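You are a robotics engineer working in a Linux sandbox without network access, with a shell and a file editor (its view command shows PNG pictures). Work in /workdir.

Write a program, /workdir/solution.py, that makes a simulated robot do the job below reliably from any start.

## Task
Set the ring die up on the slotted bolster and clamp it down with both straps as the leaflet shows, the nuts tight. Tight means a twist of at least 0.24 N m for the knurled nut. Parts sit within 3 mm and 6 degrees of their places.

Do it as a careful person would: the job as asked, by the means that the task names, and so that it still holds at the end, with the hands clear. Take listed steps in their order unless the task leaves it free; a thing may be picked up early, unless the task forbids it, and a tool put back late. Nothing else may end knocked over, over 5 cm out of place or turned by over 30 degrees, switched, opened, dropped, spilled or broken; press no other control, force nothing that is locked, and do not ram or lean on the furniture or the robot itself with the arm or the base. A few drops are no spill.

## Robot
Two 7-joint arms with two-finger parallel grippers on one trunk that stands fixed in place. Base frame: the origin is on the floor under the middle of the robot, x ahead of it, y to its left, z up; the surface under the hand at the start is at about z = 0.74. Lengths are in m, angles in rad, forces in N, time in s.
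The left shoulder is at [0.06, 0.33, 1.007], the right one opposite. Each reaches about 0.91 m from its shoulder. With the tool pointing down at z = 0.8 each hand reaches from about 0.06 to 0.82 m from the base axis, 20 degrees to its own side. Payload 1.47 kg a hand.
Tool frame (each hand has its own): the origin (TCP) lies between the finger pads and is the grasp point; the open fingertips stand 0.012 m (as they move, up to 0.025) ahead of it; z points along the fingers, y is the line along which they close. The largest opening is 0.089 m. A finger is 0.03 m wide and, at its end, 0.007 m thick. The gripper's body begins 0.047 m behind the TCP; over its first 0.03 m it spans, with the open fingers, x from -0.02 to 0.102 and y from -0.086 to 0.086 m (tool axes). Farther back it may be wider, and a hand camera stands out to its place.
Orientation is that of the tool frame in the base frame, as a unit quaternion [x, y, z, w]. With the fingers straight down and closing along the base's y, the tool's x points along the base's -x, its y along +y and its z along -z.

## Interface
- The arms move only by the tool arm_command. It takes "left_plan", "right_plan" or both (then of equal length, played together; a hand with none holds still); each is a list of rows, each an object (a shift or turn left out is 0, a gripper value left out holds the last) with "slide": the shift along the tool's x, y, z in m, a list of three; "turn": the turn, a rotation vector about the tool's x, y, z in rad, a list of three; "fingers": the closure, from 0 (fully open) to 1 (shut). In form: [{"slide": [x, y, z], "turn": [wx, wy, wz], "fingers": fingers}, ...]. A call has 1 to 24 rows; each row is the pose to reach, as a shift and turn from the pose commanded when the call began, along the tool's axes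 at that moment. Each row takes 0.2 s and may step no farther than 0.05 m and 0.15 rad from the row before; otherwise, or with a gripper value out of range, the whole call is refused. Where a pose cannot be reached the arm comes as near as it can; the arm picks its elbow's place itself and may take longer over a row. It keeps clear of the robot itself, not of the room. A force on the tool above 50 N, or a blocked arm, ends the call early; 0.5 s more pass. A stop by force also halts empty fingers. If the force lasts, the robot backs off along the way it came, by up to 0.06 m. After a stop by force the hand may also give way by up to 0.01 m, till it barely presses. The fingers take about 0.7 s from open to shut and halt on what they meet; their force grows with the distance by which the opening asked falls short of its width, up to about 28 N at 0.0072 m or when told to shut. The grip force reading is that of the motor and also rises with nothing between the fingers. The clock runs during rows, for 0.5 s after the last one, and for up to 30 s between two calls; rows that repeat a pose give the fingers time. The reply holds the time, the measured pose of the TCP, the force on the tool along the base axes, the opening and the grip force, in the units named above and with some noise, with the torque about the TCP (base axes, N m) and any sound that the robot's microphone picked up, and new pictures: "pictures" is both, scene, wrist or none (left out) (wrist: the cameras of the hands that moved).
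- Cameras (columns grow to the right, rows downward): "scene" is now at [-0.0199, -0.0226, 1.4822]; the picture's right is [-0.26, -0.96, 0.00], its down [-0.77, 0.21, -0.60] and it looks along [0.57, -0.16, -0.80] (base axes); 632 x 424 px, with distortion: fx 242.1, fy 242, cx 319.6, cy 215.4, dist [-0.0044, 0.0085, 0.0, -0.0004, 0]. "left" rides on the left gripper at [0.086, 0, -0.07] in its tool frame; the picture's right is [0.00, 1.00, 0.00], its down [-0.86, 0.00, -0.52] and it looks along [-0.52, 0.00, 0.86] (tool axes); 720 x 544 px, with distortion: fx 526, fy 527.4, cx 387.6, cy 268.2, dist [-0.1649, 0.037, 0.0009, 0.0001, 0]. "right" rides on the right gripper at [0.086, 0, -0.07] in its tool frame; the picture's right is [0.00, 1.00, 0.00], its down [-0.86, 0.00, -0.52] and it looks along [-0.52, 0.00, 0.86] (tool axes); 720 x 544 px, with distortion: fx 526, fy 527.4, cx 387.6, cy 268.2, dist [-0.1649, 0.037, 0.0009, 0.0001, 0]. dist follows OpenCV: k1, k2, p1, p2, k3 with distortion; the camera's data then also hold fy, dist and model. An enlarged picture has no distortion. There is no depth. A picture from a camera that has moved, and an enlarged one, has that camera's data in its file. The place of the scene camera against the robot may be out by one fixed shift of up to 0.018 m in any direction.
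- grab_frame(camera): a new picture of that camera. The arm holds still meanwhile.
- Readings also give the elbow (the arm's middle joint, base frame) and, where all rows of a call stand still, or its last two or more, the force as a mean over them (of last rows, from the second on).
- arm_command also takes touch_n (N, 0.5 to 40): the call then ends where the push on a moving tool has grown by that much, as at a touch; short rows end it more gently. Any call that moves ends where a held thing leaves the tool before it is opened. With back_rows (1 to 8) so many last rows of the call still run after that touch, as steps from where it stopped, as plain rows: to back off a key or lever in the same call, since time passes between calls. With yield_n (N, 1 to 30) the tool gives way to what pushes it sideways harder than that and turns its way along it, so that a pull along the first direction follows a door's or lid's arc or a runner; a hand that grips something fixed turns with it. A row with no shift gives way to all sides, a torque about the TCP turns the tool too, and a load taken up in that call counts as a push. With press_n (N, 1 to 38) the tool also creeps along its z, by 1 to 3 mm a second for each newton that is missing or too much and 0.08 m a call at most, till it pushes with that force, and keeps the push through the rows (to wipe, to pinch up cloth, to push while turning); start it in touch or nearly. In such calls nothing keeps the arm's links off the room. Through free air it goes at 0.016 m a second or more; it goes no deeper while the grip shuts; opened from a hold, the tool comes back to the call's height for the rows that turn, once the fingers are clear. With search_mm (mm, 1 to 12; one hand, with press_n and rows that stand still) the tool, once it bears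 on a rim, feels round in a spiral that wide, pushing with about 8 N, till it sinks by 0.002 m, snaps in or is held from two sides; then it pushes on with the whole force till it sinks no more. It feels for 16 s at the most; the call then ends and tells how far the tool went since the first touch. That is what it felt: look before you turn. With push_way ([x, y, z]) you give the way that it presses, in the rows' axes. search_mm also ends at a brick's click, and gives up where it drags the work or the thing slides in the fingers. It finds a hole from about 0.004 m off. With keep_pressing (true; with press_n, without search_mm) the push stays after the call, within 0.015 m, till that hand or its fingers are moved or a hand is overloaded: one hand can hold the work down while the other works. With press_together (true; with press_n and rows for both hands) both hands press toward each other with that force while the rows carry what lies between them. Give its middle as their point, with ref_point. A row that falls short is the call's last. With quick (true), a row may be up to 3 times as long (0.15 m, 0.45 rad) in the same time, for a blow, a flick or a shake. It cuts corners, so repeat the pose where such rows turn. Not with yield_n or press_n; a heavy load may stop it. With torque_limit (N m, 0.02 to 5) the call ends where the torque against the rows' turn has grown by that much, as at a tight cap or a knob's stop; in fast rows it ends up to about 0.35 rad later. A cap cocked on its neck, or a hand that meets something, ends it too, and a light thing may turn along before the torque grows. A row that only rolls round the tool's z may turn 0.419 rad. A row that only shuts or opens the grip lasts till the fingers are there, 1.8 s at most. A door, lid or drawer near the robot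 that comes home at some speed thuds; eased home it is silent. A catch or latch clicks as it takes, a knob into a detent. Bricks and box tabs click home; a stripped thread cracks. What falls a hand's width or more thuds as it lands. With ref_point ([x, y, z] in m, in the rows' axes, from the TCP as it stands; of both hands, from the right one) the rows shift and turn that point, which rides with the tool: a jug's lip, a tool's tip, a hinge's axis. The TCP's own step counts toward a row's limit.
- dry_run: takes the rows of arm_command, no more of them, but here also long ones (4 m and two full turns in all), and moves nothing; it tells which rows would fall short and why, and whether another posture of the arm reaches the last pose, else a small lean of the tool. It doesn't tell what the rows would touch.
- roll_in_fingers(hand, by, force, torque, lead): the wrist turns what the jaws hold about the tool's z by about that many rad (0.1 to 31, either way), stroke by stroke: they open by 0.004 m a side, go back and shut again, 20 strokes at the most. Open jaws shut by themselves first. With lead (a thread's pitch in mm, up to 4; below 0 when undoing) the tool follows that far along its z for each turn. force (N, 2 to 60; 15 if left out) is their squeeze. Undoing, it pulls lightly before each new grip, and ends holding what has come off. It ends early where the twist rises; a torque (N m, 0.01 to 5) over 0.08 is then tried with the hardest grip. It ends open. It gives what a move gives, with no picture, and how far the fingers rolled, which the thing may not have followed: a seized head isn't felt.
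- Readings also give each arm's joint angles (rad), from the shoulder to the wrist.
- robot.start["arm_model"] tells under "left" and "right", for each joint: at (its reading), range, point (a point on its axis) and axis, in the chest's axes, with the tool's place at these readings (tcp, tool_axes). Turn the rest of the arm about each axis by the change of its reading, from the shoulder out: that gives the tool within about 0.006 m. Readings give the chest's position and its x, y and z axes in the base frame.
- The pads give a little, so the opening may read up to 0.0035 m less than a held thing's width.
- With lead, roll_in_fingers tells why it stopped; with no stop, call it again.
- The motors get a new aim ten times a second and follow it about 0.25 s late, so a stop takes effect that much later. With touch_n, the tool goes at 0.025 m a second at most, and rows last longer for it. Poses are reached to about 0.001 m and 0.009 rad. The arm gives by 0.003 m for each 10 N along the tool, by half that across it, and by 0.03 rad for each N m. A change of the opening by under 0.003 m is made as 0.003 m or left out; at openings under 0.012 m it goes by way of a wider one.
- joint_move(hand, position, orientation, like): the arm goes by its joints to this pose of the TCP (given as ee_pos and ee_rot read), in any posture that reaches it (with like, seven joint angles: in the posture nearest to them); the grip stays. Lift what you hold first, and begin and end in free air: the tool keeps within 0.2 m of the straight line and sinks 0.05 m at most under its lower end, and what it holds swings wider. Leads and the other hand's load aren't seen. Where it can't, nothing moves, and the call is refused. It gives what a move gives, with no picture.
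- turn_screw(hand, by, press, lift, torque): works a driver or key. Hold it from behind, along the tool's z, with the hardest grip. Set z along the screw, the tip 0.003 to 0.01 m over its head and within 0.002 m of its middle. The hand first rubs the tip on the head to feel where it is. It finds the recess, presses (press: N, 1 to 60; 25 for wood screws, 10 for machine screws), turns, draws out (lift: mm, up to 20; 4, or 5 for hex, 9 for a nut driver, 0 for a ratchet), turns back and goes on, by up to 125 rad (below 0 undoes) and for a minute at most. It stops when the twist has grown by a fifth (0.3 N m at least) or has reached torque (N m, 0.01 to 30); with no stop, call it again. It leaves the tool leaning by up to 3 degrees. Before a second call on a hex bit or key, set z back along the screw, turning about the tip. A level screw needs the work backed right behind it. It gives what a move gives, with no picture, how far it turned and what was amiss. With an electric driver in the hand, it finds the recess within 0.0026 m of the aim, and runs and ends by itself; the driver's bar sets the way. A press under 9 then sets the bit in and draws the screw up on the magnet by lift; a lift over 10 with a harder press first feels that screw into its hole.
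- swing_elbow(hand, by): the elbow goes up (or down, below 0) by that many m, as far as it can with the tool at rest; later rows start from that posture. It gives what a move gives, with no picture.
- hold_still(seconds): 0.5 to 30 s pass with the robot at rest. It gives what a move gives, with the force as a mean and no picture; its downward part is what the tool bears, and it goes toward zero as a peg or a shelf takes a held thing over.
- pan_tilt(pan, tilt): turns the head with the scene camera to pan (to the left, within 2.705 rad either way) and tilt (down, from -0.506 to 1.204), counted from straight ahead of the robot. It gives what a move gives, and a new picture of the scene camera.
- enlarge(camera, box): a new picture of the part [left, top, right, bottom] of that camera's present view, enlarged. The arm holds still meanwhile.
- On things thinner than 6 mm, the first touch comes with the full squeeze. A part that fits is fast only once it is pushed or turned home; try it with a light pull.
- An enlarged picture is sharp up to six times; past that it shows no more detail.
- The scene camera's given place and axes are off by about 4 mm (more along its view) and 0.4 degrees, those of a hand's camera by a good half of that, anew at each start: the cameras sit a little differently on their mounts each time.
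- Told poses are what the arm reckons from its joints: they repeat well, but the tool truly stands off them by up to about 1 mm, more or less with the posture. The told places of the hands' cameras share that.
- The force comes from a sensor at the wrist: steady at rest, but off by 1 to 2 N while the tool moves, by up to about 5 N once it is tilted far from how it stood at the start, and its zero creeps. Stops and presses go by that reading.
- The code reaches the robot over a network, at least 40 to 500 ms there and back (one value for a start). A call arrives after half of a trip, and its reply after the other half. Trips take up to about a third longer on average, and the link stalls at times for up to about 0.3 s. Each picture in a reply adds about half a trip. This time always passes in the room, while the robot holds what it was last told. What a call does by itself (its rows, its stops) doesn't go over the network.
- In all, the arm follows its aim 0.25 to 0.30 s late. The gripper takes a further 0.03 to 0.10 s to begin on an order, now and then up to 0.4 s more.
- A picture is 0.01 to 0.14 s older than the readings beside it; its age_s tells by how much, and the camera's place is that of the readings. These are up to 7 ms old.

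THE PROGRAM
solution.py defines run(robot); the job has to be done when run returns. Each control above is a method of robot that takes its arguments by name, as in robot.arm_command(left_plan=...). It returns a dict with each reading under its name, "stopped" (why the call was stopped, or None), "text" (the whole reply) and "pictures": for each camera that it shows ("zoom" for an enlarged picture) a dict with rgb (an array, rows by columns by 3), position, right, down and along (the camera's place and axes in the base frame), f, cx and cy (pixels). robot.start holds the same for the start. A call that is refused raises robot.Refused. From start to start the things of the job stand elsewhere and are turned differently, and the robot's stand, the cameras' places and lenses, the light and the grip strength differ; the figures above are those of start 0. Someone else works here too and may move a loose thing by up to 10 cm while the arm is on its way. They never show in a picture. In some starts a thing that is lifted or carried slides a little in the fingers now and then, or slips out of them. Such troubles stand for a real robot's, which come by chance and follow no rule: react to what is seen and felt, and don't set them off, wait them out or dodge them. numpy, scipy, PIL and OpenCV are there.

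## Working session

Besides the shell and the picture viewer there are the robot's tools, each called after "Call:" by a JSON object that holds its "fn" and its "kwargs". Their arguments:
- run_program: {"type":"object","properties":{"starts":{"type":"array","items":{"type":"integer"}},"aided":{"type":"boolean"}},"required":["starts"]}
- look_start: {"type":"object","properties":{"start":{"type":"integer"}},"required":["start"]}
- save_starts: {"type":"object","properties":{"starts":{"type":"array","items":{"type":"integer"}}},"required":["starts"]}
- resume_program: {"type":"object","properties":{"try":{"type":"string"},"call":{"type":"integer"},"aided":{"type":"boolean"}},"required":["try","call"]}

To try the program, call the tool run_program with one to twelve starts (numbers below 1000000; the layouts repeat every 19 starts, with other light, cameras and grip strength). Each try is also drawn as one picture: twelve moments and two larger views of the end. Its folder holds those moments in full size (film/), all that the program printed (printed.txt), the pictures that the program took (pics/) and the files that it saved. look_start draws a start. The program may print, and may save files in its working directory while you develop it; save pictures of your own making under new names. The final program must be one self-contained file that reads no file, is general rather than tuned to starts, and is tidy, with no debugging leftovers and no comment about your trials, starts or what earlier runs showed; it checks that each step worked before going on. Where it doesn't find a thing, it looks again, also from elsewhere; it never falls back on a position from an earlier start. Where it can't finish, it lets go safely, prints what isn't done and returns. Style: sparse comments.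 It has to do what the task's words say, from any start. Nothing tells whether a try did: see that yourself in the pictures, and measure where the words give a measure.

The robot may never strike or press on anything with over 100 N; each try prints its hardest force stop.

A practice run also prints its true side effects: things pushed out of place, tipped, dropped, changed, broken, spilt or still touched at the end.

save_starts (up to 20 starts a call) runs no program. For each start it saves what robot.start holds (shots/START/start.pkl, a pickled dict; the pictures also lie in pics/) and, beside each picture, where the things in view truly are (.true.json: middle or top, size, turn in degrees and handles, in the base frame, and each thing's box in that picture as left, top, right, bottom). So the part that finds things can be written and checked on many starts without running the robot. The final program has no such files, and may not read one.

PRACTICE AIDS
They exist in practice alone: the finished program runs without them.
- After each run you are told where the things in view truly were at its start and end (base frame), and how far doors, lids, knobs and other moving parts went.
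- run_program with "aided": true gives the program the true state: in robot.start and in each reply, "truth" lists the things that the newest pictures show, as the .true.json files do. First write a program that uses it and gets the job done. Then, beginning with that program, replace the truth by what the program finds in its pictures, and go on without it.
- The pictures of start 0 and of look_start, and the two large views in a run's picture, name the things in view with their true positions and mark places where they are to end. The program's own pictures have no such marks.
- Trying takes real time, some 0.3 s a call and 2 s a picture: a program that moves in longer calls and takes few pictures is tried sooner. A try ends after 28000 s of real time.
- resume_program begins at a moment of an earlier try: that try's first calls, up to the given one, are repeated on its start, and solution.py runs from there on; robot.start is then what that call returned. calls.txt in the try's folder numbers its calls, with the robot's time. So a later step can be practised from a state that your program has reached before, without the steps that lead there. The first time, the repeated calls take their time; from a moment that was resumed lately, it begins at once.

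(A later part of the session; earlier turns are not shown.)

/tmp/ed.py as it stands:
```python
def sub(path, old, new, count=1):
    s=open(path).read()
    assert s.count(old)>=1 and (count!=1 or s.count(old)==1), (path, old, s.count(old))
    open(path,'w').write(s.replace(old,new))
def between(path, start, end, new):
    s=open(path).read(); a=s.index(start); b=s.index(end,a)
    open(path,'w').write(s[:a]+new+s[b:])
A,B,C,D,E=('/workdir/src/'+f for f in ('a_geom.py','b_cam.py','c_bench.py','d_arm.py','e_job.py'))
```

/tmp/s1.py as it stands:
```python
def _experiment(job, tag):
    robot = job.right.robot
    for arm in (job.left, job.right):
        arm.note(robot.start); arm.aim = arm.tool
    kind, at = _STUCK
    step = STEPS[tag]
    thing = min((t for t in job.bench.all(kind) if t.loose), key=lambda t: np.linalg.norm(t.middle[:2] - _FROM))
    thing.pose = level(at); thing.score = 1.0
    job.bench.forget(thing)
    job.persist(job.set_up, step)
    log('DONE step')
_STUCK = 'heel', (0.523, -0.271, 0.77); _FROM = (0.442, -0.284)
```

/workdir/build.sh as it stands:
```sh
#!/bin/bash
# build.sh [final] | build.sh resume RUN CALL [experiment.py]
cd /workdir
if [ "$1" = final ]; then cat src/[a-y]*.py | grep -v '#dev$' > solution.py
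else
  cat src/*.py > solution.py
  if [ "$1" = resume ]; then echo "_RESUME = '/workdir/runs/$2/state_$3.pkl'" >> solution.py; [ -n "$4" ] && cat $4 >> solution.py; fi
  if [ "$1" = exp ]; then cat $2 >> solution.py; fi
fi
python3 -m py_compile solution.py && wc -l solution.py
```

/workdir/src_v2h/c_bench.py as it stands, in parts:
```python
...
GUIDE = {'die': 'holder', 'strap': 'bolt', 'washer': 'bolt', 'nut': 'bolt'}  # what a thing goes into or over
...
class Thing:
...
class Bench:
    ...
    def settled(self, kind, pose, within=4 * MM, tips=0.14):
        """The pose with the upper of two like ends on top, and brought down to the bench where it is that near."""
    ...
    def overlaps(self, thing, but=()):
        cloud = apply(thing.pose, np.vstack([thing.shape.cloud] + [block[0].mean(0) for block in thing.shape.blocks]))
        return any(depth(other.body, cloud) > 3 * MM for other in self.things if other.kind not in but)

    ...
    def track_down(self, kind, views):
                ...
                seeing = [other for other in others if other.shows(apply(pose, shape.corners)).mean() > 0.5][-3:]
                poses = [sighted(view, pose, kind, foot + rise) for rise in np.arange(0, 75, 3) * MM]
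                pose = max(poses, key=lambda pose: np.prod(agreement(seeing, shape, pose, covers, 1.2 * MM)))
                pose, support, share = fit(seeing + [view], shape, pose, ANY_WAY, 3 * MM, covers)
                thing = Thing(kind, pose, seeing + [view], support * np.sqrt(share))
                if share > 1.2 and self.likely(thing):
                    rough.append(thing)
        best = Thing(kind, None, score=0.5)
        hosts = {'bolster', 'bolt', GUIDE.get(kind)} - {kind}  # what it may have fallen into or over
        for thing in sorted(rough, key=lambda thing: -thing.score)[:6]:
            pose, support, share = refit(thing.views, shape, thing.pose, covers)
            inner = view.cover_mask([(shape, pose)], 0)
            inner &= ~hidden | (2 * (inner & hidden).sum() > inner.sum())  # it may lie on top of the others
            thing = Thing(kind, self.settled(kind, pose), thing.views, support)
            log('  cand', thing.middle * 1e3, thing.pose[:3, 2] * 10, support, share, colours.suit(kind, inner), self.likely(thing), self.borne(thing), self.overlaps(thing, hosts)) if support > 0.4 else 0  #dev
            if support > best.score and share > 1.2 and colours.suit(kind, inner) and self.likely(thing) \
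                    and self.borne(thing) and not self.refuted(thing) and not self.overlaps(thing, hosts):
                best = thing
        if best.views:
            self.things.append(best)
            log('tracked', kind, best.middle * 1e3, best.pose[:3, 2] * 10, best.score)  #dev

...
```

Call:
{"fn": "run_program", "kwargs": {"starts": [150,151,152,153,154,155,156,157], "aided": true}}

```text
start 150: the program ran to its end; ended at 1287 s after 564 calls; force stops 0; side effects: none; picture: runs/048_start150/film.png
truly, at the start (base frame, m): die holder middle [0.323, -0.207, 0.749], turned 168.0 degrees; ring die middle [0.31, -0.025, 0.754], turned -22.0 degrees; tee bolt middle [0.385, 0.157, 0.776], turned 23.0 degrees; heel block middle [0.617, -0.125, 0.75], turned 75.0 degrees; clamp strap middle [0.368, 0.076, 0.746], turned -78.0 degrees; thick washer middle [0.548, 0.096, 0.744], turned 151.0 degrees; tee bolt middle [0.335, -0.301, 0.776], turned -133.0 degrees; heel block middle [0.533, -0.28, 0.75], turned -52.0 degrees; clamp strap middle [0.536, -0.422, 0.746], turned -132.0 degrees; thick washer middle [0.396, -0.011, 0.744], turned -110.0 degrees; knurled nut middle [0.44, 0.208, 0.749], turned 72.0 degrees; knurled nut middle [0.365, -0.355, 0.749], turned -143.0 degrees; slotted bolster middle [0.489, -0.11, 0.76], turned -90.0 degrees; leaflet middle [0.778, -0.018, 0.873], turned -83.0 degrees; tag carton middle [0.478, 0.27, 0.749], turned 0.0 degrees; clip carton middle [0.368, 0.27, 0.749], turned 0.0 degrees
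truly, at the end (base frame, m): die holder middle [0.498, -0.11, 0.777], turned 90.0 degrees; ring die middle [0.498, -0.11, 0.782], turned -92.0 degrees; tee bolt middle [0.498, -0.182, 0.785], turned -93.0 degrees; heel block middle [0.498, -0.216, 0.775], turned 90.0 degrees; clamp strap middle [0.498, -0.182, 0.792], turned -91.0 degrees; thick washer middle [0.498, -0.182, 0.802], turned 109.0 degrees; tee bolt middle [0.499, -0.038, 0.785], turned -91.0 degrees; heel block middle [0.498, -0.003, 0.775], turned 90.0 degrees; clamp strap middle [0.498, -0.038, 0.792], turned -90.0 degrees; thick washer middle [0.498, -0.038, 0.802], turned -157.0 degrees; knurled nut middle [0.498, -0.182, 0.815], turned 63.0 degrees; knurled nut middle [0.499, -0.038, 0.815], turned -175.0 degrees; brown mailer left front ear middle [0.322, 0.661, 0.741], turned to -0.0 degrees (shut 90.0, open 0.0); brown mailer left outer wall middle [0.411, 0.67, 0.741], turned to -0.0 degrees (shut 90.0, open 0.0); brown mailer left wall top middle [0.411, 0.705, 0.741], turned to 0.0 degrees (shut 90.0, open 0.0); brown mailer left inner wall middle [0.411, 0.739, 0.741], turned to 0.0 degrees (shut 90.0, open 0.0)
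truly, parts that move: brown mailer left front ear turns from 90 (shut) to 0 (open) degrees: -0 at the start, -0 to -0 on the way, -0 at the end; brown mailer left outer wall turns from 90 (shut) to 0 (open) degrees: -0 at the start, -0 to -0 on the way, -0 at the end; brown mailer left wall top turns from 90 (shut) to 0 (open) degrees: 0 at the start, 0 to 0 on the way, 0 at the end; brown mailer left inner wall turns from 90 (shut) to 0 (open) degrees: 0 at the start, 0 to 0 on the way, 0 at the end; brown mailer right inner wall turns from 90 (shut) to 0 (open) degrees: 0 at the start, 0 to 0 on the way, 0 at the end; brown mailer right wall top turns from 90 (shut) to 0 (open) degrees: 0 at the start, 0 to 0 on the way, 0 at the end
Trying again: the right arm the held thing left the tool.
Trying again: the right arm the held thing left the tool.
Trying again: the right arm the held thing left the tool.
Trying again: the right arm the held thing left the tool.
Trying again: the die did not go in.
Trying again: the right arm the held thing left the tool.
Trying again: the right arm the held thing left the tool.
Trying again: the right arm the held thing left the tool.
Trying again: the right arm the held thing left the tool.
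Trying again: the right arm the held thing left the tool.
561 p125 DONE
The die is set up and clamped.

start 151: the program ran to its end; ended at 1285 s after 496 calls; force stops 0; side effects: none; picture: runs/048_start151/film.png
truly, at the start (base frame, m): die holder middle [0.551, 0.094, 0.749], turned 15.0 degrees; ring die middle [0.746, -0.29, 0.754], turned 100.0 degrees; tee bolt middle [0.522, 0.168, 0.776], turned -12.0 degrees; heel block middle [0.446, -0.012, 0.75], turned 117.0 degrees; clamp strap middle [0.684, 0.129, 0.746], turned 122.0 degrees; thick washer middle [0.448, 0.099, 0.744], turned 159.0 degrees; tee bolt middle [0.815, -0.322, 0.776], turned -113.0 degrees; heel block middle [0.511, -0.324, 0.75], turned 85.0 degrees; clamp strap middle [0.479, -0.428, 0.746], turned 110.0 degrees; thick washer middle [0.43, -0.201, 0.744], turned 41.0 degrees; knurled nut middle [0.395, 0.095, 0.749], turned -108.0 degrees; knurled nut middle [0.62, -0.304, 0.749], turned 146.0 degrees; clip carton middle [0.468, 0.27, 0.749], turned 0.0 degrees; slotted bolster middle [0.589, -0.11, 0.76], turned -90.0 degrees; tag carton middle [0.578, 0.27, 0.749], turned 0.0 degrees; brown mailer right inner wall middle [0.511, 0.341, 0.741], turned to 0.0 degrees (shut 90.0, open 0.0)
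truly, at the end (base frame, m): die holder middle [0.598, -0.11, 0.777], turned -90.0 degrees; clamp strap middle [0.598, -0.037, 0.792], turned -90.0 degrees; thick washer middle [0.598, -0.038, 0.802], turned 119.0 degrees; heel block middle [0.598, -0.004, 0.775], turned -90.0 degrees; clamp strap middle [0.598, -0.181, 0.792], turned -90.0 degrees; knurled nut middle [0.598, -0.038, 0.815], turned -167.0 degrees; knurled nut middle [0.598, -0.182, 0.815], turned 122.0 degrees; brown mailer left front ear middle [0.422, 0.661, 0.741], turned to -0.0 degrees (shut 90.0, open 0.0); brown mailer front wall middle [0.421, 0.54, 0.741], turned to 0.0 degrees (shut 90.0, open 0.0); brown mailer left outer wall middle [0.511, 0.67, 0.741], turned to -0.0 degrees (shut 90.0, open 0.0); brown mailer left wall top middle [0.511, 0.705, 0.741], turned to 0.0 degrees (shut 90.0, open 0.0); ear defenders middle [0.15, -0.8, 1.001], turned 170.0 degrees; brown mailer left inner wall middle [0.511, 0.739, 0.741], turned to 0.0 degrees (shut 90.0, open 0.0); brown mailer middle [0.511, 0.54, 0.741], turned -90.0 degrees
truly, parts that move: brown mailer right inner wall turns from 90 (shut) to 0 (open) degrees: 0 at the start, 0 to 0 on the way, 0 at the end; brown mailer left front ear turns from 90 (shut) to 0 (open) degrees: -0 at the start, -0 to -0 on the way, -0 at the end; brown mailer front wall turns from 90 (shut) to 0 (open) degrees: 0 at the start, 0 to 0 on the way, 0 at the end; brown mailer left outer wall turns from 90 (shut) to 0 (open) degrees: -0 at the start, -0 to -0 on the way, -0 at the end; brown mailer left wall top turns from 90 (shut) to 0 (open) degrees: 0 at the start, 0 to 0 on the way, 0 at the end; brown mailer left inner wall turns from 90 (shut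) to 0 (open) degrees: 0 at the start, 0 to 0 on the way, 0 at the end; brown mailer right wall top turns from 90 (shut) to 0 (open) degrees: 0 at the start, 0 to 0 on the way, 0 at the end; brown mailer right outer wall turns from 90 (shut) to 0 (open) degrees: -0 at the start, -0 to -0 on the way, -0 at the end
Trying again: the right arm the held thing left the tool.
Trying again: the right arm the held thing left the tool.
Trying again: the right arm the held thing left the tool.
Trying again: the right arm the held thing left the tool.
Trying again: the right arm the held thing left the tool.
Trying again: the right arm the held thing left the tool.
493 p107 DONE
The die is set up and clamped.

start 152: the program ran to its end; ended at 1184 s after 551 calls; force stops 0; side effects: none; picture: runs/048_start152/film.png
truly, at the start (base frame, m): die holder middle [0.394, 0.029, 0.749], turned -177.0 degrees; ring die middle [0.642, -0.453, 0.754], turned -49.0 degrees; tee bolt middle [0.653, 0.113, 0.776], turned 169.0 degrees; heel block middle [0.496, -0.267, 0.75], turned 18.0 degrees; clamp strap middle [0.708, -0.179, 0.746], turned -113.0 degrees; thick washer middle [0.431, -0.127, 0.744], turned -36.0 degrees; tee bolt middle [0.392, -0.213, 0.776], turned -178.0 degrees; heel block middle [0.497, -0.202, 0.75], turned -131.0 degrees; clamp strap middle [0.516, -0.519, 0.746], turned 171.0 degrees; thick washer middle [0.697, -0.458, 0.744], turned -119.0 degrees; knurled nut middle [0.482, 0.046, 0.749], turned -2.0 degrees; knurled nut middle [0.533, -0.387, 0.749], turned -107.0 degrees; slotted bolster middle [0.589, -0.16, 0.76], turned -90.0 degrees; clip carton middle [0.468, 0.22, 0.749], turned 0.0 degrees; tag carton middle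 [0.578, 0.22, 0.749], turned 0.0 degrees; brown mailer right inner wall middle [0.512, 0.291, 0.741], turned to 0.0 degrees (shut 90.0, open 0.0)
truly, at the end (base frame, m): die holder middle [0.598, -0.16, 0.777], turned -90.0 degrees; ring die middle [0.598, -0.159, 0.782], turned 11.0 degrees; tee bolt middle [0.597, -0.088, 0.785], turned 87.0 degrees; heel block middle [0.599, -0.266, 0.775], turned -90.0 degrees; clamp strap middle [0.598, -0.233, 0.792], turned -90.0 degrees; thick washer middle [0.598, -0.232, 0.802], turned -46.0 degrees; tee bolt middle [0.599, -0.232, 0.785], turned -1.0 degrees; heel block middle [0.599, -0.054, 0.775], turned 90.0 degrees; clamp strap middle [0.597, -0.088, 0.792], turned -90.0 degrees; knurled nut middle [0.597, -0.088, 0.815], turned -45.0 degrees; knurled nut middle [0.599, -0.232, 0.815], turned -135.0 degrees; brown mailer left front ear middle [0.422, 0.611, 0.741], turned to -0.0 degrees (shut 90.0, open 0.0); brown mailer left wall top middle [0.512, 0.655, 0.741], turned to 0.0 degrees (shut 90.0, open 0.0); brown mailer left inner wall middle [0.512, 0.689, 0.741], turned to 0.0 degrees (shut 90.0, open 0.0); brown mailer left outer wall middle [0.512, 0.62, 0.741], turned to -0.0 degrees (shut 90.0, open 0.0); brown mailer front wall middle [0.421, 0.49, 0.741], turned to 0.0 degrees (shut 90.0, open 0.0)
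truly, parts that move: brown mailer right inner wall turns from 90 (shut) to 0 (open) degrees: 0 at the start, 0 to 0 on the way, 0 at the end; brown mailer left front ear turns from 90 (shut) to 0 (open) degrees: -0 at the start, -0 to -0 on the way, -0 at the end; brown mailer left wall top turns from 90 (shut) to 0 (open) degrees: 0 at the start, 0 to 0 on the way, 0 at the end; brown mailer left inner wall turns from 90 (shut) to 0 (open) degrees: 0 at the start, 0 to 0 on the way, 0 at the end; brown mailer right wall top turns from 90 (shut) to 0 (open) degrees: 0 at the start, 0 to 0 on the way, 0 at the end; brown mailer left outer wall turns from 90 (shut) to 0 (open) degrees: -0 at the start, -0 to -0 on the way, -0 at the end; brown mailer front wall turns from 90 (shut) to 0 (open) degrees: 0 at the start, 0 to 0 on the way, 0 at the end
Trying again: the right arm the held thing left the tool.
Trying again: the right arm the held thing left the tool.
Trying again: the right arm the held thing left the tool.
Trying again: the right arm the held thing left the tool.
Trying again: the die did not go in.
Trying again: the die did not go in.
Trying again: the right arm the held thing left the tool.
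Trying again: the right arm the held thing left the tool.
Trying again: the right arm the held thing left the tool.
Trying again: the right arm the held thing left the tool.
Trying again: the right arm the held thing left the tool.
547 p117 DONE
The die is set up and clamped.

start 153: the program ran to its end; ended at 2069 s after 460 calls; force stops 0; side effects: none; picture: runs/048_start153/film.png
truly, at the start (base frame, m): die holder middle [0.383, -0.45, 0.749], turned 107.0 degrees; ring die middle [0.485, -0.356, 0.754], turned -162.0 degrees; tee bolt middle [0.67, -0.168, 0.776], turned 93.0 degrees; heel block middle [0.442, -0.219, 0.75], turned 33.0 degrees; clamp strap middle [0.367, 0.006, 0.746], turned -116.0 degrees; thick washer middle [0.33, -0.075, 0.744], turned -98.0 degrees; tee bolt middle [0.504, -0.53, 0.776], turned -141.0 degrees; heel block middle [0.515, -0.463, 0.75], turned -93.0 degrees; clamp strap middle [0.609, -0.333, 0.746], turned 171.0 degrees; thick washer middle [0.369, -0.221, 0.744], turned 176.0 degrees; knurled nut middle [0.636, 0.049, 0.749], turned -120.0 degrees; knurled nut middle [0.67, -0.254, 0.749], turned 100.0 degrees; slotted bolster middle [0.539, -0.16, 0.76], turned -90.0 degrees; clip carton middle [0.418, 0.22, 0.749], turned 0.0 degrees; tag carton middle [0.528, 0.22, 0.749], turned 0.0 degrees; leaflet middle [0.821, -0.149, 0.873], turned -88.0 degrees
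truly, at the end (base frame, m): die holder middle [0.548, -0.16, 0.777], turned 90.0 degrees; ring die middle [0.548, -0.16, 0.782], turned -152.0 degrees; tee bolt middle [0.548, -0.088, 0.784], turned 89.0 degrees; heel block middle [0.548, -0.266, 0.775], turned 90.0 degrees; clamp strap middle [0.548, -0.232, 0.792], turned -90.0 degrees; thick washer middle [0.33, -0.075, 0.744], turned -98.0 degrees; tee bolt middle [0.548, -0.232, 0.784], turned 0.0 degrees; heel block middle [0.548, -0.054, 0.775], turned -90.0 degrees; clamp strap middle [0.651, -0.244, 0.755], turned 50.0 degrees; thick washer middle [0.369, -0.221, 0.744], turned 176.0 degrees; knurled nut middle [0.636, 0.049, 0.749], turned -120.0 degrees; knurled nut middle [0.677, -0.257, 0.749], turned 99.0 degrees; brown mailer front wall middle [0.371, 0.49, 0.741], turned to 0.0 degrees (shut 90.0, open 0.0); brown mailer middle [0.462, 0.49, 0.741], turned -90.0 degrees
truly, parts that move: brown mailer front wall turns from 90 (shut) to 0 (open) degrees: 0 at the start, 0 to 0 on the way, 0 at the end; brown mailer left front ear turns from 90 (shut) to 0 (open) degrees: -0 at the start, -0 to -0 on the way, -0 at the end; brown mailer left wall top turns from 90 (shut) to 0 (open) degrees: 0 at the start, 0 to 0 on the way, 0 at the end; brown mailer right inner wall turns from 90 (shut) to 0 (open) degrees: 0 at the start, 0 to 0 on the way, 0 at the end; brown mailer right wall top turns from 90 (shut) to 0 (open) degrees: 0 at the start, 0 to 0 on the way, 0 at the end
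Trying again: the right arm the held thing left the tool.
Trying again: the right arm the held thing left the tool.
Trying again: the right arm the held thing left the tool.
Trying again: the right arm the held thing left the tool.
Trying again: the right arm the held thing left the tool.
Trying again: the right arm the held thing left the tool.
Trying again: the strap does not lie as it did.
Trying again: the strap does not lie as it did.
Trying again: no strap was found.
Trying again: no strap was found.
Trying again: the strap is not between the fingers.
Stopped: the strap is not between the fingers.
Not done: left strap, right washer, left washer, right nut, left nut.

start 154: the program ran to its end; ended at 1262 s after 517 calls; force stops 0; side effects: none; picture: runs/048_start154/film.png
truly, at the start (base frame, m): die holder middle [0.391, -0.093, 0.749], turned -65.0 degrees; ring die middle [0.524, -0.398, 0.754], turned -71.0 degrees; tee bolt middle [0.639, 0.223, 0.776], turned -92.0 degrees; heel block middle [0.507, 0.156, 0.75], turned -2.0 degrees; clamp strap middle [0.72, -0.052, 0.746], turned -94.0 degrees; thick washer middle [0.41, -0.185, 0.744], turned -79.0 degrees; tee bolt middle [0.378, -0.38, 0.776], turned -111.0 degrees; heel block middle [0.685, -0.188, 0.75], turned 155.0 degrees; clamp strap middle [0.595, -0.314, 0.746], turned -49.0 degrees; thick washer middle [0.487, -0.001, 0.744], turned 173.0 degrees; knurled nut middle [0.447, 0.187, 0.749], turned -43.0 degrees; knurled nut middle [0.456, -0.308, 0.749], turned 90.0 degrees; slotted bolster middle [0.589, -0.11, 0.76], turned -90.0 degrees; clip carton middle [0.468, 0.27, 0.749], turned 0.0 degrees; tag carton middle [0.578, 0.27, 0.749], turned 0.0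 degrees; brown mailer right inner wall middle [0.511, 0.341, 0.741], turned to 0.0 degrees (shut 90.0, open 0.0)
truly, at the end (base frame, m): die holder middle [0.598, -0.11, 0.777], turned 90.0 degrees; ring die middle [0.598, -0.11, 0.782], turned -76.0 degrees; tee bolt middle [0.598, -0.038, 0.785], turned -3.0 degrees; heel block middle [0.598, -0.215, 0.775], turned -90.0 degrees; clamp strap middle [0.598, -0.038, 0.792], turned -90.0 degrees; clamp strap middle [0.598, -0.182, 0.792], turned -90.0 degrees; thick washer middle [0.598, -0.038, 0.802], turned 158.0 degrees; knurled nut middle [0.598, -0.038, 0.815], turned -52.0 degrees; knurled nut middle [0.598, -0.182, 0.815], turned 120.0 degrees; brown mailer left front ear middle [0.422, 0.661, 0.741], turned to -0.0 degrees (shut 90.0, open 0.0); brown mailer front wall middle [0.421, 0.54, 0.741], turned to 0.0 degrees (shut 90.0, open 0.0); brown mailer left outer wall middle [0.511, 0.67, 0.741], turned to -0.0 degrees (shut 90.0, open 0.0); ear defenders middle [0.15, -0.8, 1.001], turned 170.0 degrees; brown mailer left inner wall middle [0.511, 0.739, 0.741], turned to 0.0 degrees (shut 90.0, open 0.0); brown mailer middle [0.511, 0.54, 0.741], turned -90.0 degrees
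truly, parts that move: brown mailer right inner wall turns from 90 (shut) to 0 (open) degrees: 0 at the start, 0 to 0 on the way, 0 at the end; brown mailer left front ear turns from 90 (shut) to 0 (open) degrees: -0 at the start, -0 to -0 on the way, -0 at the end; brown mailer front wall turns from 90 (shut) to 0 (open) degrees: 0 at the start, 0 to 0 on the way, 0 at the end; brown mailer left outer wall turns from 90 (shut) to 0 (open) degrees: -0 at the start, -0 to -0 on the way, -0 at the end; brown mailer left inner wall turns from 90 (shut) to 0 (open) degrees: 0 at the start, 0 to 0 on the way, 0 at the end; brown mailer left wall top turns from 90 (shut) to 0 (open) degrees: 0 at the start, 0 to 0 on the way, 0 at the end; brown mailer right lid wing turns from 90 (shut) to 0 (open) degrees: 0 at the start, 0 to 0 on the way, 0 at the end; brown mailer right outer wall turns from 90 (shut) to 0 (open) degrees: -0 at the start, -0 to -0 on the way, -0 at the end
Trying again: the right arm the held thing left the tool.
Trying again: the right arm the held thing left the tool.
Trying again: the right arm the held thing left the tool.
Trying again: the right arm the held thing left the tool.
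Trying again: the right arm the held thing left the tool.
Trying again: the right arm the held thing left the tool.
Trying again: the right arm the held thing left the tool.
Trying again: the right arm the held thing left the tool.
516 p113 DONE
The die is set up and clamped.

start 155: the program ran to its end; ended at 1198 s after 502 calls; force stops 0; side effects: none; picture: runs/048_start155/film.png
truly, at the start (base frame, m): die holder middle [0.408, -0.206, 0.749], turned -102.0 degrees; ring die middle [0.457, -0.418, 0.754], turned -48.0 degrees; tee bolt middle [0.652, -0.283, 0.776], turned -164.0 degrees; heel block middle [0.368, 0.006, 0.75], turned 111.0 degrees; clamp strap middle [0.483, 0.022, 0.746], turned -111.0 degrees; tee bolt middle [0.65, -0.389, 0.776], turned -106.0 degrees; heel block middle [0.516, -0.446, 0.75], turned -132.0 degrees; clamp strap middle [0.36, -0.396, 0.746], turned -126.0 degrees; thick washer middle [0.427, -0.499, 0.744], turned -169.0 degrees; knurled nut middle [0.645, -0.035, 0.749], turned -57.0 degrees; knurled nut middle [0.493, -0.543, 0.749], turned -112.0 degrees; clip carton middle [0.418, 0.17, 0.749], turned 0.0 degrees; tag carton middle [0.528, 0.17, 0.749], turned 0.0 degrees; slotted bolster middle [0.539, -0.21, 0.76], turned -90.0 degrees; brown mailer right inner wall middle [0.462, 0.241, 0.741], turned to 0.0 degrees (shut 90.0, open 0.0); brown mailer right wall top middle [0.462, 0.275, 0.741], turned to 0.0 degrees (shut 90.0, open 0.0)
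truly, at the end (base frame, m): die holder middle [0.548, -0.21, 0.777], turned -90.0 degrees; ring die middle [0.548, -0.21, 0.782], turned 17.0 degrees; tee bolt middle [0.548, -0.282, 0.785], turned 177.0 degrees; heel block middle [0.549, -0.103, 0.775], turned 90.0 degrees; clamp strap middle [0.547, -0.137, 0.792], turned 90.0 degrees; thick washer middle [0.549, -0.282, 0.802], turned 130.0 degrees; tee bolt middle [0.547, -0.138, 0.785], turned -93.0 degrees; heel block middle [0.549, -0.315, 0.775], turned -90.0 degrees; clamp strap middle [0.549, -0.283, 0.792], turned -90.0 degrees; knurled nut middle [0.547, -0.138, 0.815], turned -79.0 degrees; knurled nut middle [0.548, -0.282, 0.815], turned 169.0 degrees; brown mailer left front ear middle [0.372, 0.561, 0.741], turned to -0.0 degrees (shut 90.0, open 0.0); brown mailer left inner wall middle [0.462, 0.639, 0.741], turned to 0.0 degrees (shut 90.0, open 0.0); brown mailer left wall top middle [0.462, 0.605, 0.741], turned to 0.0 degrees (shut 90.0, open 0.0); brown mailer left outer wall middle [0.462, 0.57, 0.741], turned to -0.0 degrees (shut 90.0, open 0.0); brown mailer front wall middle [0.371, 0.44, 0.741], turned to 0.0 degrees (shut 90.0, open 0.0)
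truly, parts that move: brown mailer right inner wall turns from 90 (shut) to 0 (open) degrees: 0 at the start, 0 to 0 on the way, 0 at the end; brown mailer right wall top turns from 90 (shut) to 0 (open) degrees: 0 at the start, 0 to 0 on the way, 0 at the end; brown mailer left front ear turns from 90 (shut) to 0 (open) degrees: -0 at the start, -0 to -0 on the way, -0 at the end; brown mailer left inner wall turns from 90 (shut) to 0 (open) degrees: 0 at the start, 0 to 0 on the way, 0 at the end; brown mailer left wall top turns from 90 (shut) to 0 (open) degrees: 0 at the start, 0 to 0 on the way, 0 at the end; brown mailer left outer wall turns from 90 (shut) to 0 (open) degrees: -0 at the start, -0 to -0 on the way, -0 at the end; brown mailer front wall turns from 90 (shut) to 0 (open) degrees: 0 at the start, 0 to 0 on the way, 0 at the end; brown mailer right front ear turns from 90 (shut) to 0 (open) degrees: -0 at the start, -0 to -0 on the way, -0 at the end
Trying again: the right arm the held thing left the tool.
Trying again: the bolt does not lie as it did.
Trying again: the right arm the held thing left the tool.
Trying again: the right arm the held thing left the tool.
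Trying again: the right arm the held thing left the tool.
Trying again: the right arm the held thing left the tool.
Trying again: the right arm the held thing left the tool.
Trying again: the right arm the held thing left the tool.
Trying again: the right arm the held thing left the tool.
498 p112 DONE
The die is set up and clamped.

start 156: the program ran to its end; ended at 892 s after 420 calls; force stops 0; side effects: none; picture: runs/048_start156/film.png
truly, at the start (base frame, m): die holder middle [0.381, -0.125, 0.749], turned 71.0 degrees; ring die middle [0.434, -0.383, 0.754], turned -140.0 degrees; tee bolt middle [0.355, 0.063, 0.776], turned -65.0 degrees; heel block middle [0.445, 0.052, 0.75], turned 101.0 degrees; clamp strap middle [0.565, 0.023, 0.746], turned -26.0 degrees; thick washer middle [0.433, -0.034, 0.744], turned 75.0 degrees; tee bolt middle [0.653, -0.25, 0.776], turned -74.0 degrees; heel block middle [0.442, -0.283, 0.75], turned -14.0 degrees; clamp strap middle [0.574, -0.394, 0.746], turned 122.0 degrees; thick washer middle [0.543, -0.494, 0.744], turned -121.0 degrees; knurled nut middle [0.697, -0.181, 0.749], turned 172.0 degrees; knurled nut middle [0.376, -0.522, 0.749], turned -159.0 degrees; clip carton middle [0.418, 0.17, 0.749], turned 0.0 degrees; tag carton middle [0.528, 0.17, 0.749], turned 0.0 degrees; slotted bolster middle [0.539, -0.21, 0.76], turned -90.0 degrees; brown mailer right inner wall middle [0.461, 0.241, 0.741], turned to 0.0 degrees (shut 90.0, open 0.0)
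truly, at the end (base frame, m): die holder middle [0.548, -0.21, 0.777], turned 90.0 degrees; ring die middle [0.548, -0.21, 0.782], turned -35.0 degrees; tee bolt middle [0.548, -0.282, 0.785], turned -93.0 degrees; heel block middle [0.548, -0.103, 0.775], turned 90.0 degrees; clamp strap middle [0.548, -0.139, 0.792], turned -90.0 degrees; thick washer middle [0.548, -0.138, 0.802], turned 65.0 degrees; tee bolt middle [0.549, -0.138, 0.785], turned -91.0 degrees; heel block middle [0.549, -0.316, 0.775], turned -90.0 degrees; clamp strap middle [0.548, -0.282, 0.792], turned 90.0 degrees; thick washer middle [0.548, -0.282, 0.802], turned -139.0 degrees; knurled nut middle [0.548, -0.282, 0.815], turned 89.0 degrees; brown mailer front wall middle [0.371, 0.44, 0.741], turned to 0.0 degrees (shut 90.0, open 0.0); slotted bolster middle [0.539, -0.21, 0.76], turned -90.0 degrees
truly, parts that move: brown mailer right inner wall turns from 90 (shut) to 0 (open) degrees: 0 at the start, 0 to 0 on the way, 0 at the end; brown mailer left outer wall turns from 90 (shut) to 0 (open) degrees: -0 at the start, -0 to -0 on the way, -0 at the end; brown mailer front wall turns from 90 (shut) to 0 (open) degrees: 0 at the start, 0 to 0 on the way, 0 at the end; brown mailer left front ear turns from 90 (shut) to 0 (open) degrees: -0 at the start, -0 to -0 on the way, -0 at the end; brown mailer left inner wall turns from 90 (shut) to 0 (open) degrees: 0 at the start, 0 to 0 on the way, 0 at the end; brown mailer left wall top turns from 90 (shut) to 0 (open) degrees: 0 at the start, 0 to 0 on the way, 0 at the end; brown mailer right wall top turns from 90 (shut) to 0 (open) degrees: 0 at the start, 0 to 0 on the way, 0 at the end
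Trying again: the right arm the held thing left the tool.
Trying again: the right arm the held thing left the tool.
Trying again: the heel is not between the fingers.
Trying again: the heel does not lie as it did.
Trying again: the right arm the held thing left the tool.
Trying again: the right arm the held thing left the tool.
Trying again: the right arm the held thing left the tool.
Trying again: the right arm the held thing left the tool.
Trying again: the right arm the held thing left the tool.
416 p90 DONE
The die is set up and clamped.

start 157: the program ran to its end; ended at 1010 s after 453 calls; force stops 0; side effects: none; picture: runs/048_start157/film.png
truly, at the start (base frame, m): die holder middle [0.423, 0.025, 0.749], turned 58.0 degrees; ring die middle [0.474, -0.126, 0.754], turned -60.0 degrees; tee bolt middle [0.499, 0.193, 0.776], turned -103.0 degrees; heel block middle [0.582, 0.054, 0.75], turned 83.0 degrees; clamp strap middle [0.42, 0.167, 0.746], turned 169.0 degrees; thick washer middle [0.503, -0.045, 0.744], turned -170.0 degrees; tee bolt middle [0.444, -0.319, 0.776], turned 90.0 degrees; heel block middle [0.673, -0.295, 0.75], turned 140.0 degrees; clamp strap middle [0.6, -0.311, 0.746], turned -90.0 degrees; thick washer middle [0.418, -0.171, 0.744], turned -72.0 degrees; knurled nut middle [0.669, 0.05, 0.749], turned -175.0 degrees; knurled nut middle [0.428, -0.384, 0.749], turned 128.0 degrees; slotted bolster middle [0.589, -0.11, 0.76], turned -90.0 degrees; clip carton middle [0.468, 0.27, 0.749], turned 0.0 degrees
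truly, at the end (base frame, m): die holder middle [0.598, -0.11, 0.777], turned 90.0 degrees; ring die middle [0.599, -0.11, 0.782], turned 30.0 degrees; tee bolt middle [0.598, -0.038, 0.785], turned -93.0 degrees; heel block middle [0.599, -0.216, 0.775], turned 90.0 degrees; clamp strap middle [0.598, -0.038, 0.792], turned 90.0 degrees; thick washer middle [0.598, -0.038, 0.802], turned 76.0 degrees; tee bolt middle [0.599, -0.182, 0.785], turned 90.0 degrees; heel block middle [0.598, -0.004, 0.775], turned 90.0 degrees; clamp strap middle [0.599, -0.182, 0.792], turned -90.0 degrees; thick washer middle [0.598, -0.182, 0.802], turned -69.0 degrees; knurled nut middle [0.598, -0.038, 0.815], turned -174.0 degrees; knurled nut middle [0.599, -0.182, 0.815], turned 136.0 degrees; brown mailer left front ear middle [0.422, 0.661, 0.741], turned to -0.0 degrees (shut 90.0, open 0.0); brown mailer front wall middle [0.421, 0.54, 0.741], turned to 0.0 degrees (shut 90.0, open 0.0); brown mailer left outer wall middle [0.511, 0.67, 0.741], turned to -0.0 degrees (shut 90.0, open 0.0); ear defenders middle [0.15, -0.8, 1.001], turned 170.0 degrees
truly, parts that move: brown mailer left front ear turns from 90 (shut) to 0 (open) degrees: -0 at the start, -0 to -0 on the way, -0 at the end; brown mailer front wall turns from 90 (shut) to 0 (open) degrees: 0 at the start, 0 to 0 on the way, 0 at the end; brown mailer left outer wall turns from 90 (shut) to 0 (open) degrees: -0 at the start, -0 to -0 on the way, -0 at the end; brown mailer left wall top turns from 90 (shut) to 0 (open) degrees: 0 at the start, 0 to 0 on the way, 0 at the end; brown mailer right inner wall turns from 90 (shut) to 0 (open) degrees: 0 at the start, 0 to 0 on the way, 0 at the end; brown mailer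 right wall top turns from 90 (shut) to 0 (open) degrees: 0 at the start, 0 to 0 on the way, 0 at the end; brown mailer right outer wall turns from 90 (shut) to 0 (open) degrees: -0 at the start, -0 to -0 on the way, -0 at the end; brown mailer right front ear turns from 90 (shut) to 0 (open) degrees: -0 at the start, -0 to -0 on the way, -0 at the end
Trying again: the right arm the held thing left the tool.
Trying again: the right arm the held thing left the tool.
Trying again: the right arm the held thing left the tool.
Trying again: the right arm the held thing left the tool.
Trying again: the right arm the held thing left the tool.
Trying again: the right arm the held thing left the tool.
Trying again: the right arm the held thing left the tool.
Trying again: the right arm the held thing left the tool.
452 p103 DONE
The die is set up and clamped.
```

```bash
cd /workdir; export OMP_NUM_THREADS=1 OPENBLAS_NUM_THREADS=1; grep -v cand runs/048_start153/log.txt | tail -32 | cut -c1-130; grep cand runs/048_start153/log.txt | grep -E "\[ ?6[3-6][0-9]" | cut -c1-110 | tail -14; python3 - <<'E'
import json
last=None
for l in open('/workdir/runs/048_start153/truth.txt'):
    p,ts=json.loads(l)
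    s=[t for t in ts if t[0]=='clamp strap' and t[1][0]>0.6]
    if s and s!=last: print(p,s); last=s
E
```

```text
303 p84 tracked strap [ 586.5 -180.   782.7] [9.8 0.  2. ] 0.51
303 p84 relay strap right 4.25
305 p85 see strap [-0.7  6.5 -0. ] [ 9.8 -0.1  2.1] 0.07
305 p85 lost strap [ 580.7 -180.   781.5]
305 p85 TROUBLE the strap does not lie as it did
336 p99 see strap [-0.3  0.1  0. ]  0.95
339 p99 grip strap room 6.00 gap 30.10 lean [0. 0. 0.] -0.29
340 p100  in hand [0.3 0.4] 0.11 0.81 30.10
342 p101  in hand [0.1 0.2] -0.94 0.76 30.10
342 p101  guide [71.8  9.1  8. ] 0.65
345 p101  down [-0.6 -0.5  0.1] [0. 0.] [ 0.2  0.5 -2.8] 30.10
348 p102  sits strap [-0.   0.2  0. ] [0.  0.  0.3] 0.87
368 p111 tracked strap [ 579.8 -244.1  762.6] [-1.  -0.1  9.9] 0.77
368 p111 relay strap right -0.50
372 p112 see strap [-1.5 -3.4  2.1] [ 0.3  0.3 10. ] 0.24
372 p112 lost strap [ 580.4 -244.   756.6]
401 p125 TROUBLE no strap was found
405 p127 tracked strap [ 592.9 -242.7  756.6] [9.9 0.1 1.2] 0.51
405 p127 relay strap right -2.97
407 p128 see strap [-0.8 -1.1  2.6] [9.9 0.5 1.1] 0.41
407 p128 lost strap [ 586.9 -242.7  755.9]
438 p141 TROUBLE no strap was found
444 p144 tracked strap [ 588.2 -197.6  790.5] [10.   0.1  0.1] 0.54
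444 p144 relay strap right 5.16
446 p145 see strap [-0.3 -0.2 -1.5] [10.   0.   0.3] 0.66
449 p145 grip strap room 5.64 gap 0.00 lean [0. 0. 0.] 1.81
449 p145 TROUBLE the strap is not between the fingers
451 p145 relay strap right 5.64
454 p146 see strap [-0.7 -5.2 19.4] [10.   0.1  0.3] 0.62
457 p146 grip strap room 6.00 gap 0.00 lean [0. 0. 0.] -1.35
457 p146 TROUBLE the strap is not between the fingers
460 p146 real time 2914.61 cpu 1089.77
419 p133   cand [ 651.2 -243.7  755.5] [-5.6  4.6  6.9] 0.82 4.00 True True True True
419 p133   cand [ 651.2 -243.7  755.5] [-5.6  4.6  6.9] 0.82 4.00 True True True True
419 p133   cand [ 651.2 -243.7  755.5] [-5.6  4.6  6.9] 0.82 4.00 True True True True
419 p133   cand [ 651.2 -243.7  755.5] [-5.6  4.6  6.9] 0.82 4.00 True True True True
419 p133   cand [ 651.2 -243.7  755.5] [-5.6  4.6  6.9] 0.82 4.00 True True True True
424 p135   cand [ 651.3 -243.8  755.7] [-5.3  4.6  7.1] 0.76 4.00 True True True True
424 p135   cand [ 651.3 -243.8  755.7] [-5.3  4.6  7.1] 0.76 4.00 True True True True
424 p135   cand [ 651.5 -243.8  755.6] [-5.2  4.4  7.3] 0.76 4.00 True True True True
426 p136   cand [ 651.3 -243.8  755.6] [-5.2  4.5  7.3] 0.74 4.00 True True True True
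426 p136   cand [ 651.4 -243.8  755.5] [-5.2  4.4  7.3] 0.74 4.00 True True True True
426 p136   cand [ 652.2 -244.9  751.7] [-2.2  2.2  9.5] 0.52 3.79 True True True True
426 p136   cand [ 652.  -245.2  753.6] [-2.8  1.2  9.5] 0.51 3.59 True True True True
442 p143   cand [ 651.7 -244.9  750.3] [-2.1  1.8  9.6] 0.63 1.60 True True True True
444 p144   cand [ 651.1 -243.8  755.5] [-5.6  4.6  6.9] 0.81 3.00 True True True True
1 [['clamp strap', [0.609, -0.333, 0.746], 171.0, 0]]
11 [['clamp strap', [0.605, -0.36, 0.815], 60.0, 0]]
75 [['clamp strap', [0.651, -0.244, 0.755], 50.0, 136]]
```

```bash
cd /workdir; export OMP_NUM_THREADS=1 OPENBLAS_NUM_THREADS=1
cat > /tmp/e1.py <<'E'
exec(open('/tmp/ed.py').read())
sub(C,"for other in self.things if other.kind not in but)","for other in self.things if other not in but)")
sub(C,"""        hosts = {'bolster', 'bolt', GUIDE.get(kind)} - {kind}  # what it may have fallen into or over
""","")
sub(C,"""            thing = Thing(kind, self.settled(kind, pose), thing.views, support)
""","""            thing = Thing(kind, self.settled(kind, pose), thing.views, support)
            # It may have fallen into or over some things; a sure match may also have pushed a loose one aside.
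            hosts = [other for other in self.things if other.kind != kind
                     and (other.kind in ('bolster', 'bolt', GUIDE.get(kind)) or other.loose and support > 0.7)]
""")
E
python3 /tmp/e1.py; ls runs/048_start153/state*; grep -E "DROP strap|lost strap" runs/048_start153/log.txt | head -3
```

```text
runs/048_start153/state_136.pkl
runs/048_start153/state_149.pkl
runs/048_start153/state_192.pkl
runs/048_start153/state_2.pkl
runs/048_start153/state_218.pkl
runs/048_start153/state_269.pkl
runs/048_start153/state_348.pkl
runs/048_start153/state_96.pkl
276 p74 DROP strap 8 12
276 p74 lost strap [ 557.1 -229.4  826.7]
284 p77 lost strap [ 560.5 -250.9  792.2]
```

```bash
cd /workdir; sed -e "s/^_STUCK.*/_STUCK = 'strap', (0.5571, -0.2294, 0.8267); _FROM = (0.609, -0.333)/" /tmp/s1.py > /tmp/s5.py; ./build.sh resume 048_start153 269 /tmp/s5.py; grep -v cand runs/048_start153/log.txt | sed -n '/^276 /,/^305 /p' | cut -c1-120
```

```text
1894 solution.py
276 p74 DROP strap 8 12
276 p74 TROUBLE the right arm the held thing left the tool
276 p74 lost strap [ 557.1 -229.4  826.7]
282 p76 tracked strap [ 560.2 -245.   791.7] [-0.5 10.  -0.7] 0.51
282 p76 relay strap right 1.79
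284 p77 see strap [-0.2 -0.2  0.7] [-0.5 10.  -0.8] 0.36
284 p77 lost strap [ 560.5 -250.9  792.2]
284 p77 TROUBLE the strap does not lie as it did
303 p84 tracked strap [ 586.5 -180.   782.7] [9.8 0.  2. ] 0.51
303 p84 relay strap right 4.25
305 p85 see strap [-0.7  6.5 -0. ] [ 9.8 -0.1  2.1] 0.07
```

Call:
{"fn": "resume_program", "kwargs": {"try": "048_start153", "call": 278, "aided": true}}

```text
start 153: the program ran to its end; ended at 775 s after 35 calls; force stops 0; side effects: none; picture: runs/049_start153/film.png
truly, at the start (base frame, m): die holder middle [0.383, -0.45, 0.749], turned 107.0 degrees; ring die middle [0.485, -0.356, 0.754], turned -162.0 degrees; tee bolt middle [0.67, -0.168, 0.776], turned 93.0 degrees; heel block middle [0.442, -0.219, 0.75], turned 33.0 degrees; clamp strap middle [0.367, 0.006, 0.746], turned -116.0 degrees; thick washer middle [0.33, -0.075, 0.744], turned -98.0 degrees; tee bolt middle [0.504, -0.53, 0.776], turned -141.0 degrees; heel block middle [0.515, -0.463, 0.75], turned -93.0 degrees; clamp strap middle [0.609, -0.333, 0.746], turned 171.0 degrees; thick washer middle [0.369, -0.221, 0.744], turned 176.0 degrees; knurled nut middle [0.636, 0.049, 0.749], turned -120.0 degrees; knurled nut middle [0.67, -0.254, 0.749], turned 100.0 degrees; slotted bolster middle [0.539, -0.16, 0.76], turned -90.0 degrees; clip carton middle [0.418, 0.22, 0.749], turned 0.0 degrees; tag carton middle [0.528, 0.22, 0.749], turned 0.0 degrees; leaflet middle [0.821, -0.149, 0.873], turned -88.0 degrees
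truly, at the end (base frame, m): die holder middle [0.548, -0.16, 0.777], turned 90.0 degrees; ring die middle [0.548, -0.16, 0.782], turned -152.0 degrees; tee bolt middle [0.548, -0.088, 0.784], turned 89.0 degrees; heel block middle [0.548, -0.266, 0.775], turned 90.0 degrees; clamp strap middle [0.549, -0.232, 0.792], turned -90.0 degrees; thick washer middle [0.33, -0.075, 0.744], turned -98.0 degrees; tee bolt middle [0.548, -0.232, 0.784], turned 0.0 degrees; heel block middle [0.548, -0.054, 0.775], turned -90.0 degrees; clamp strap middle [0.644, -0.376, 0.746], turned -165.0 degrees; thick washer middle [0.369, -0.221, 0.744], turned 176.0 degrees; knurled nut middle [0.636, 0.049, 0.749], turned -120.0 degrees; knurled nut middle [0.677, -0.257, 0.749], turned 99.0 degrees; slotted bolster middle [0.539, -0.16, 0.76], turned -90.0 degrees; leaflet middle [0.821, -0.149, 0.873], turned -88.0 degrees; brown mailer front wall middle [0.371, 0.49, 0.741], turned to 0.0 degrees (shut 90.0, open 0.0); brown mailer middle [0.462, 0.49, 0.741], turned -90.0 degrees
truly, parts that move: brown mailer front wall turns from 90 (shut) to 0 (open) degrees: 0 at the start, 0 to 0 on the way, 0 at the end; brown mailer right inner wall turns from 90 (shut) to 0 (open) degrees: 0 at the start, 0 to 0 on the way, 0 at the end
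304 p82 DONE step
```

```bash
cd /workdir; rm -rf src_v2i; cp -r src src_v2i; ./build.sh final; awk 'length>120' solution.py; grep -nE "log\(|#dev|truth|open\(|checkpoint" solution.py; python3 -m pyflakes solution.py 2>&1 | head; md5sum solution.py; cp solution.py solution_050.py; diff solution_038.py solution.py | grep '^[<>]' | cut -c1-125
```

```text
1760 solution.py
293:        self.image = np.log(rgb + 12)
python3.13: No module named pyflakes
0ae92d5e77def28d1a66eadf299ac2b2  solution.py
> from scipy.spatial import KDTree
> def refit(views, shape, pose, covers):
>     """From a rough pose in any attitude: fit again and again, with the shape tipped or rolled a little first."""
>     middle = frame((0, 0, shape.corners[:, 2].max() / 2))
>     nudges = [middle @ frame(turn=sign * turn) @ inverse(middle)
>               for turn in np.diag([0.2, 0.2, 0.5]) for sign in (1, -1)] + [np.eye(4)]
>     for reach in (5 * MM, 4 * MM, 3 * MM):
>         fits = [fit(views, shape, pose @ nudge, ANY_WAY, reach, covers) for nudge in nudges]
>         pose, support, share = max(fits, key=lambda result: result[1] * np.sqrt(result[2]))
>     return pose, support, share
> 
> 
<         return any(depth(other.body, cloud) > 3 * MM for other in self.things if other.kind not in but)
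>         return any(depth(other.body, cloud) > 3 * MM for other in self.things if other not in but)
<         best = Thing(kind, None, score=0.5)
>         rough = []
<                 inner = view.cover_mask([(shape, pose)], 0) & ~hidden
<                 thing = Thing(kind, self.settled(kind, pose), seeing + [view], support)
<                 if support > best.score and share > 1.2 and colours.suit(kind, inner) and self.likely(thing) \
<                         and self.borne(thing) and not self.refuted(thing) \
<                         and not self.overlaps(thing, ('bolster', GUIDE.get(kind))):
<                     best = thing
>                 thing = Thing(kind, pose, seeing + [view], support * np.sqrt(share))
>                 if share > 1.2 and self.likely(thing):
>                     rough.append(thing)
>         best = Thing(kind, None, score=0.5)
>         for thing in sorted(rough, key=lambda thing: -thing.score)[:6]:
>             pose, support, share = refit(thing.views, shape, thing.pose, covers)
>             inner = view.cover_mask([(shape, pose)], 0)
>             inner &= ~hidden | (2 * (inner & hidden).sum() > inner.sum())  # it may lie on top of the others
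>             thing = Thing(kind, self.settled(kind, pose), thing.views, support)
>             # It may have fallen into or over some things; a sure match may also have pushed a loose one aside.
>             hosts = [other for other in self.things if other.kind != kind
>                      and (other.kind in ('bolster', 'bolt', GUIDE.get(kind)) or other.loose and support > 0.7)]
>             if support > best.score and share > 1.2 and colours.suit(kind, inner) and self.likely(thing) \
>                     and self.borne(thing) and not self.refuted(thing) and not self.overlaps(thing, hosts):
>                 best = thing
< def stances(thing, any_way):
> def stances(thing, any_way, astray):
>     if any_way and astray and thing.upright:
>         sinks += ((TIPS[thing.kind] + 4) * MM - HEIGHT[thing.kind],)
<     tilt = PI / 2 if lean > 2.2 else np.clip(lean - 0.6, 0, TIPS_BACK * (kind != 'bolt'))
>     easy, most = (1.11, 0.15) if kind == 'bolt' else (0.6, TIPS_BACK)
>     tilt = PI / 2 if lean > 2.2 else np.clip(lean - easy, 0, most)
<     for pose, spot, width, cost in sorted(stances(thing, any_way), key=lambda stance: stance[3]):
>     for pose, spot, width, cost in sorted(stances(thing, any_way, bench.astray(thing)), key=lambda stance: stance[3]):
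> def choose_drag(arm, thing, bench):
>     """The pose that sets the shut fingertips on a thing and the way that draws it best into the open, if any."""
>     own, cloud = apply(thing.pose, thing.shape.cloud), bench.cloud(thing)
>     walls = np.vstack([cloud, bench.clutter()])
>     walls = KDTree(walls[walls[:, 2] > own[:, 2].min() + 5 * MM, :2])
>     top, boxes = (*thing.middle[:2], own[:, 2].max() + tip_depth(0)), hand_boxes(0)
>     turns, most, best = np.arange(16) * PI / 8, 0, None
>     for way in 0.028 * np.c_[np.cos(turns), np.sin(turns), 0 * turns]:
>         free = sum(min(walls.query((own + t * way)[:, :2])[0].min(), 0.03) for t in (0.2, 0.4, 0.7, 1))
>         tried = bench.failures(frame(thing.middle + way), 1.3)
>         for pose in (hand_pose(top, turn) for turn in turns):
>             room = min(clearance(shifted(pose, t * way - (0, 0, 4 * MM)), boxes, cloud) for t in (0, 0.5, 1))
>             merit = (free + min(room, 8 * MM)) / 10 ** tried
>             if merit > most and room > 2 * MM and arm.works_at(pose):
>                 most, best = merit, (pose, way)
>     return best
> 
> 
<         later = [pose for pose, *_ in stances(Thing(kind, rest), True)
>         later = [pose for pose, *_ in stances(Thing(kind, rest), True, True)
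>         if not thing.upright:
>             bench.awkward.append(goal)
>     def drag(self, thing):
>         """Draw a thing that leaves the fingers no room a little way along under their tips."""
>         arm, bench = self.right, self.bench
>         if (plan := choose_drag(arm, thing, bench)) is None:
>             return
>         pose, way = plan
>         bench.awkward.append(frame(thing.middle + way))
>         self.travel(arm, raised(pose, 0.05), 0)
>         if arm.feel(raised(pose, -4 * MM), 3, 0.01):
>             pressed = raised(arm.tool, -3 * MM)
>             arm.play([pressed] * 2)
>             arm.feel(shifted(arm.aim, way), 15, 0.02)
>             thing.pose, thing.score = shifted(thing.pose, way), 1.0
>         bench.forget(thing)
>         arm.go(raised(arm.aim, 0.06))
> 
>                 if turn % 2 and thing in bench.things:
>                     self.drag(thing)
```

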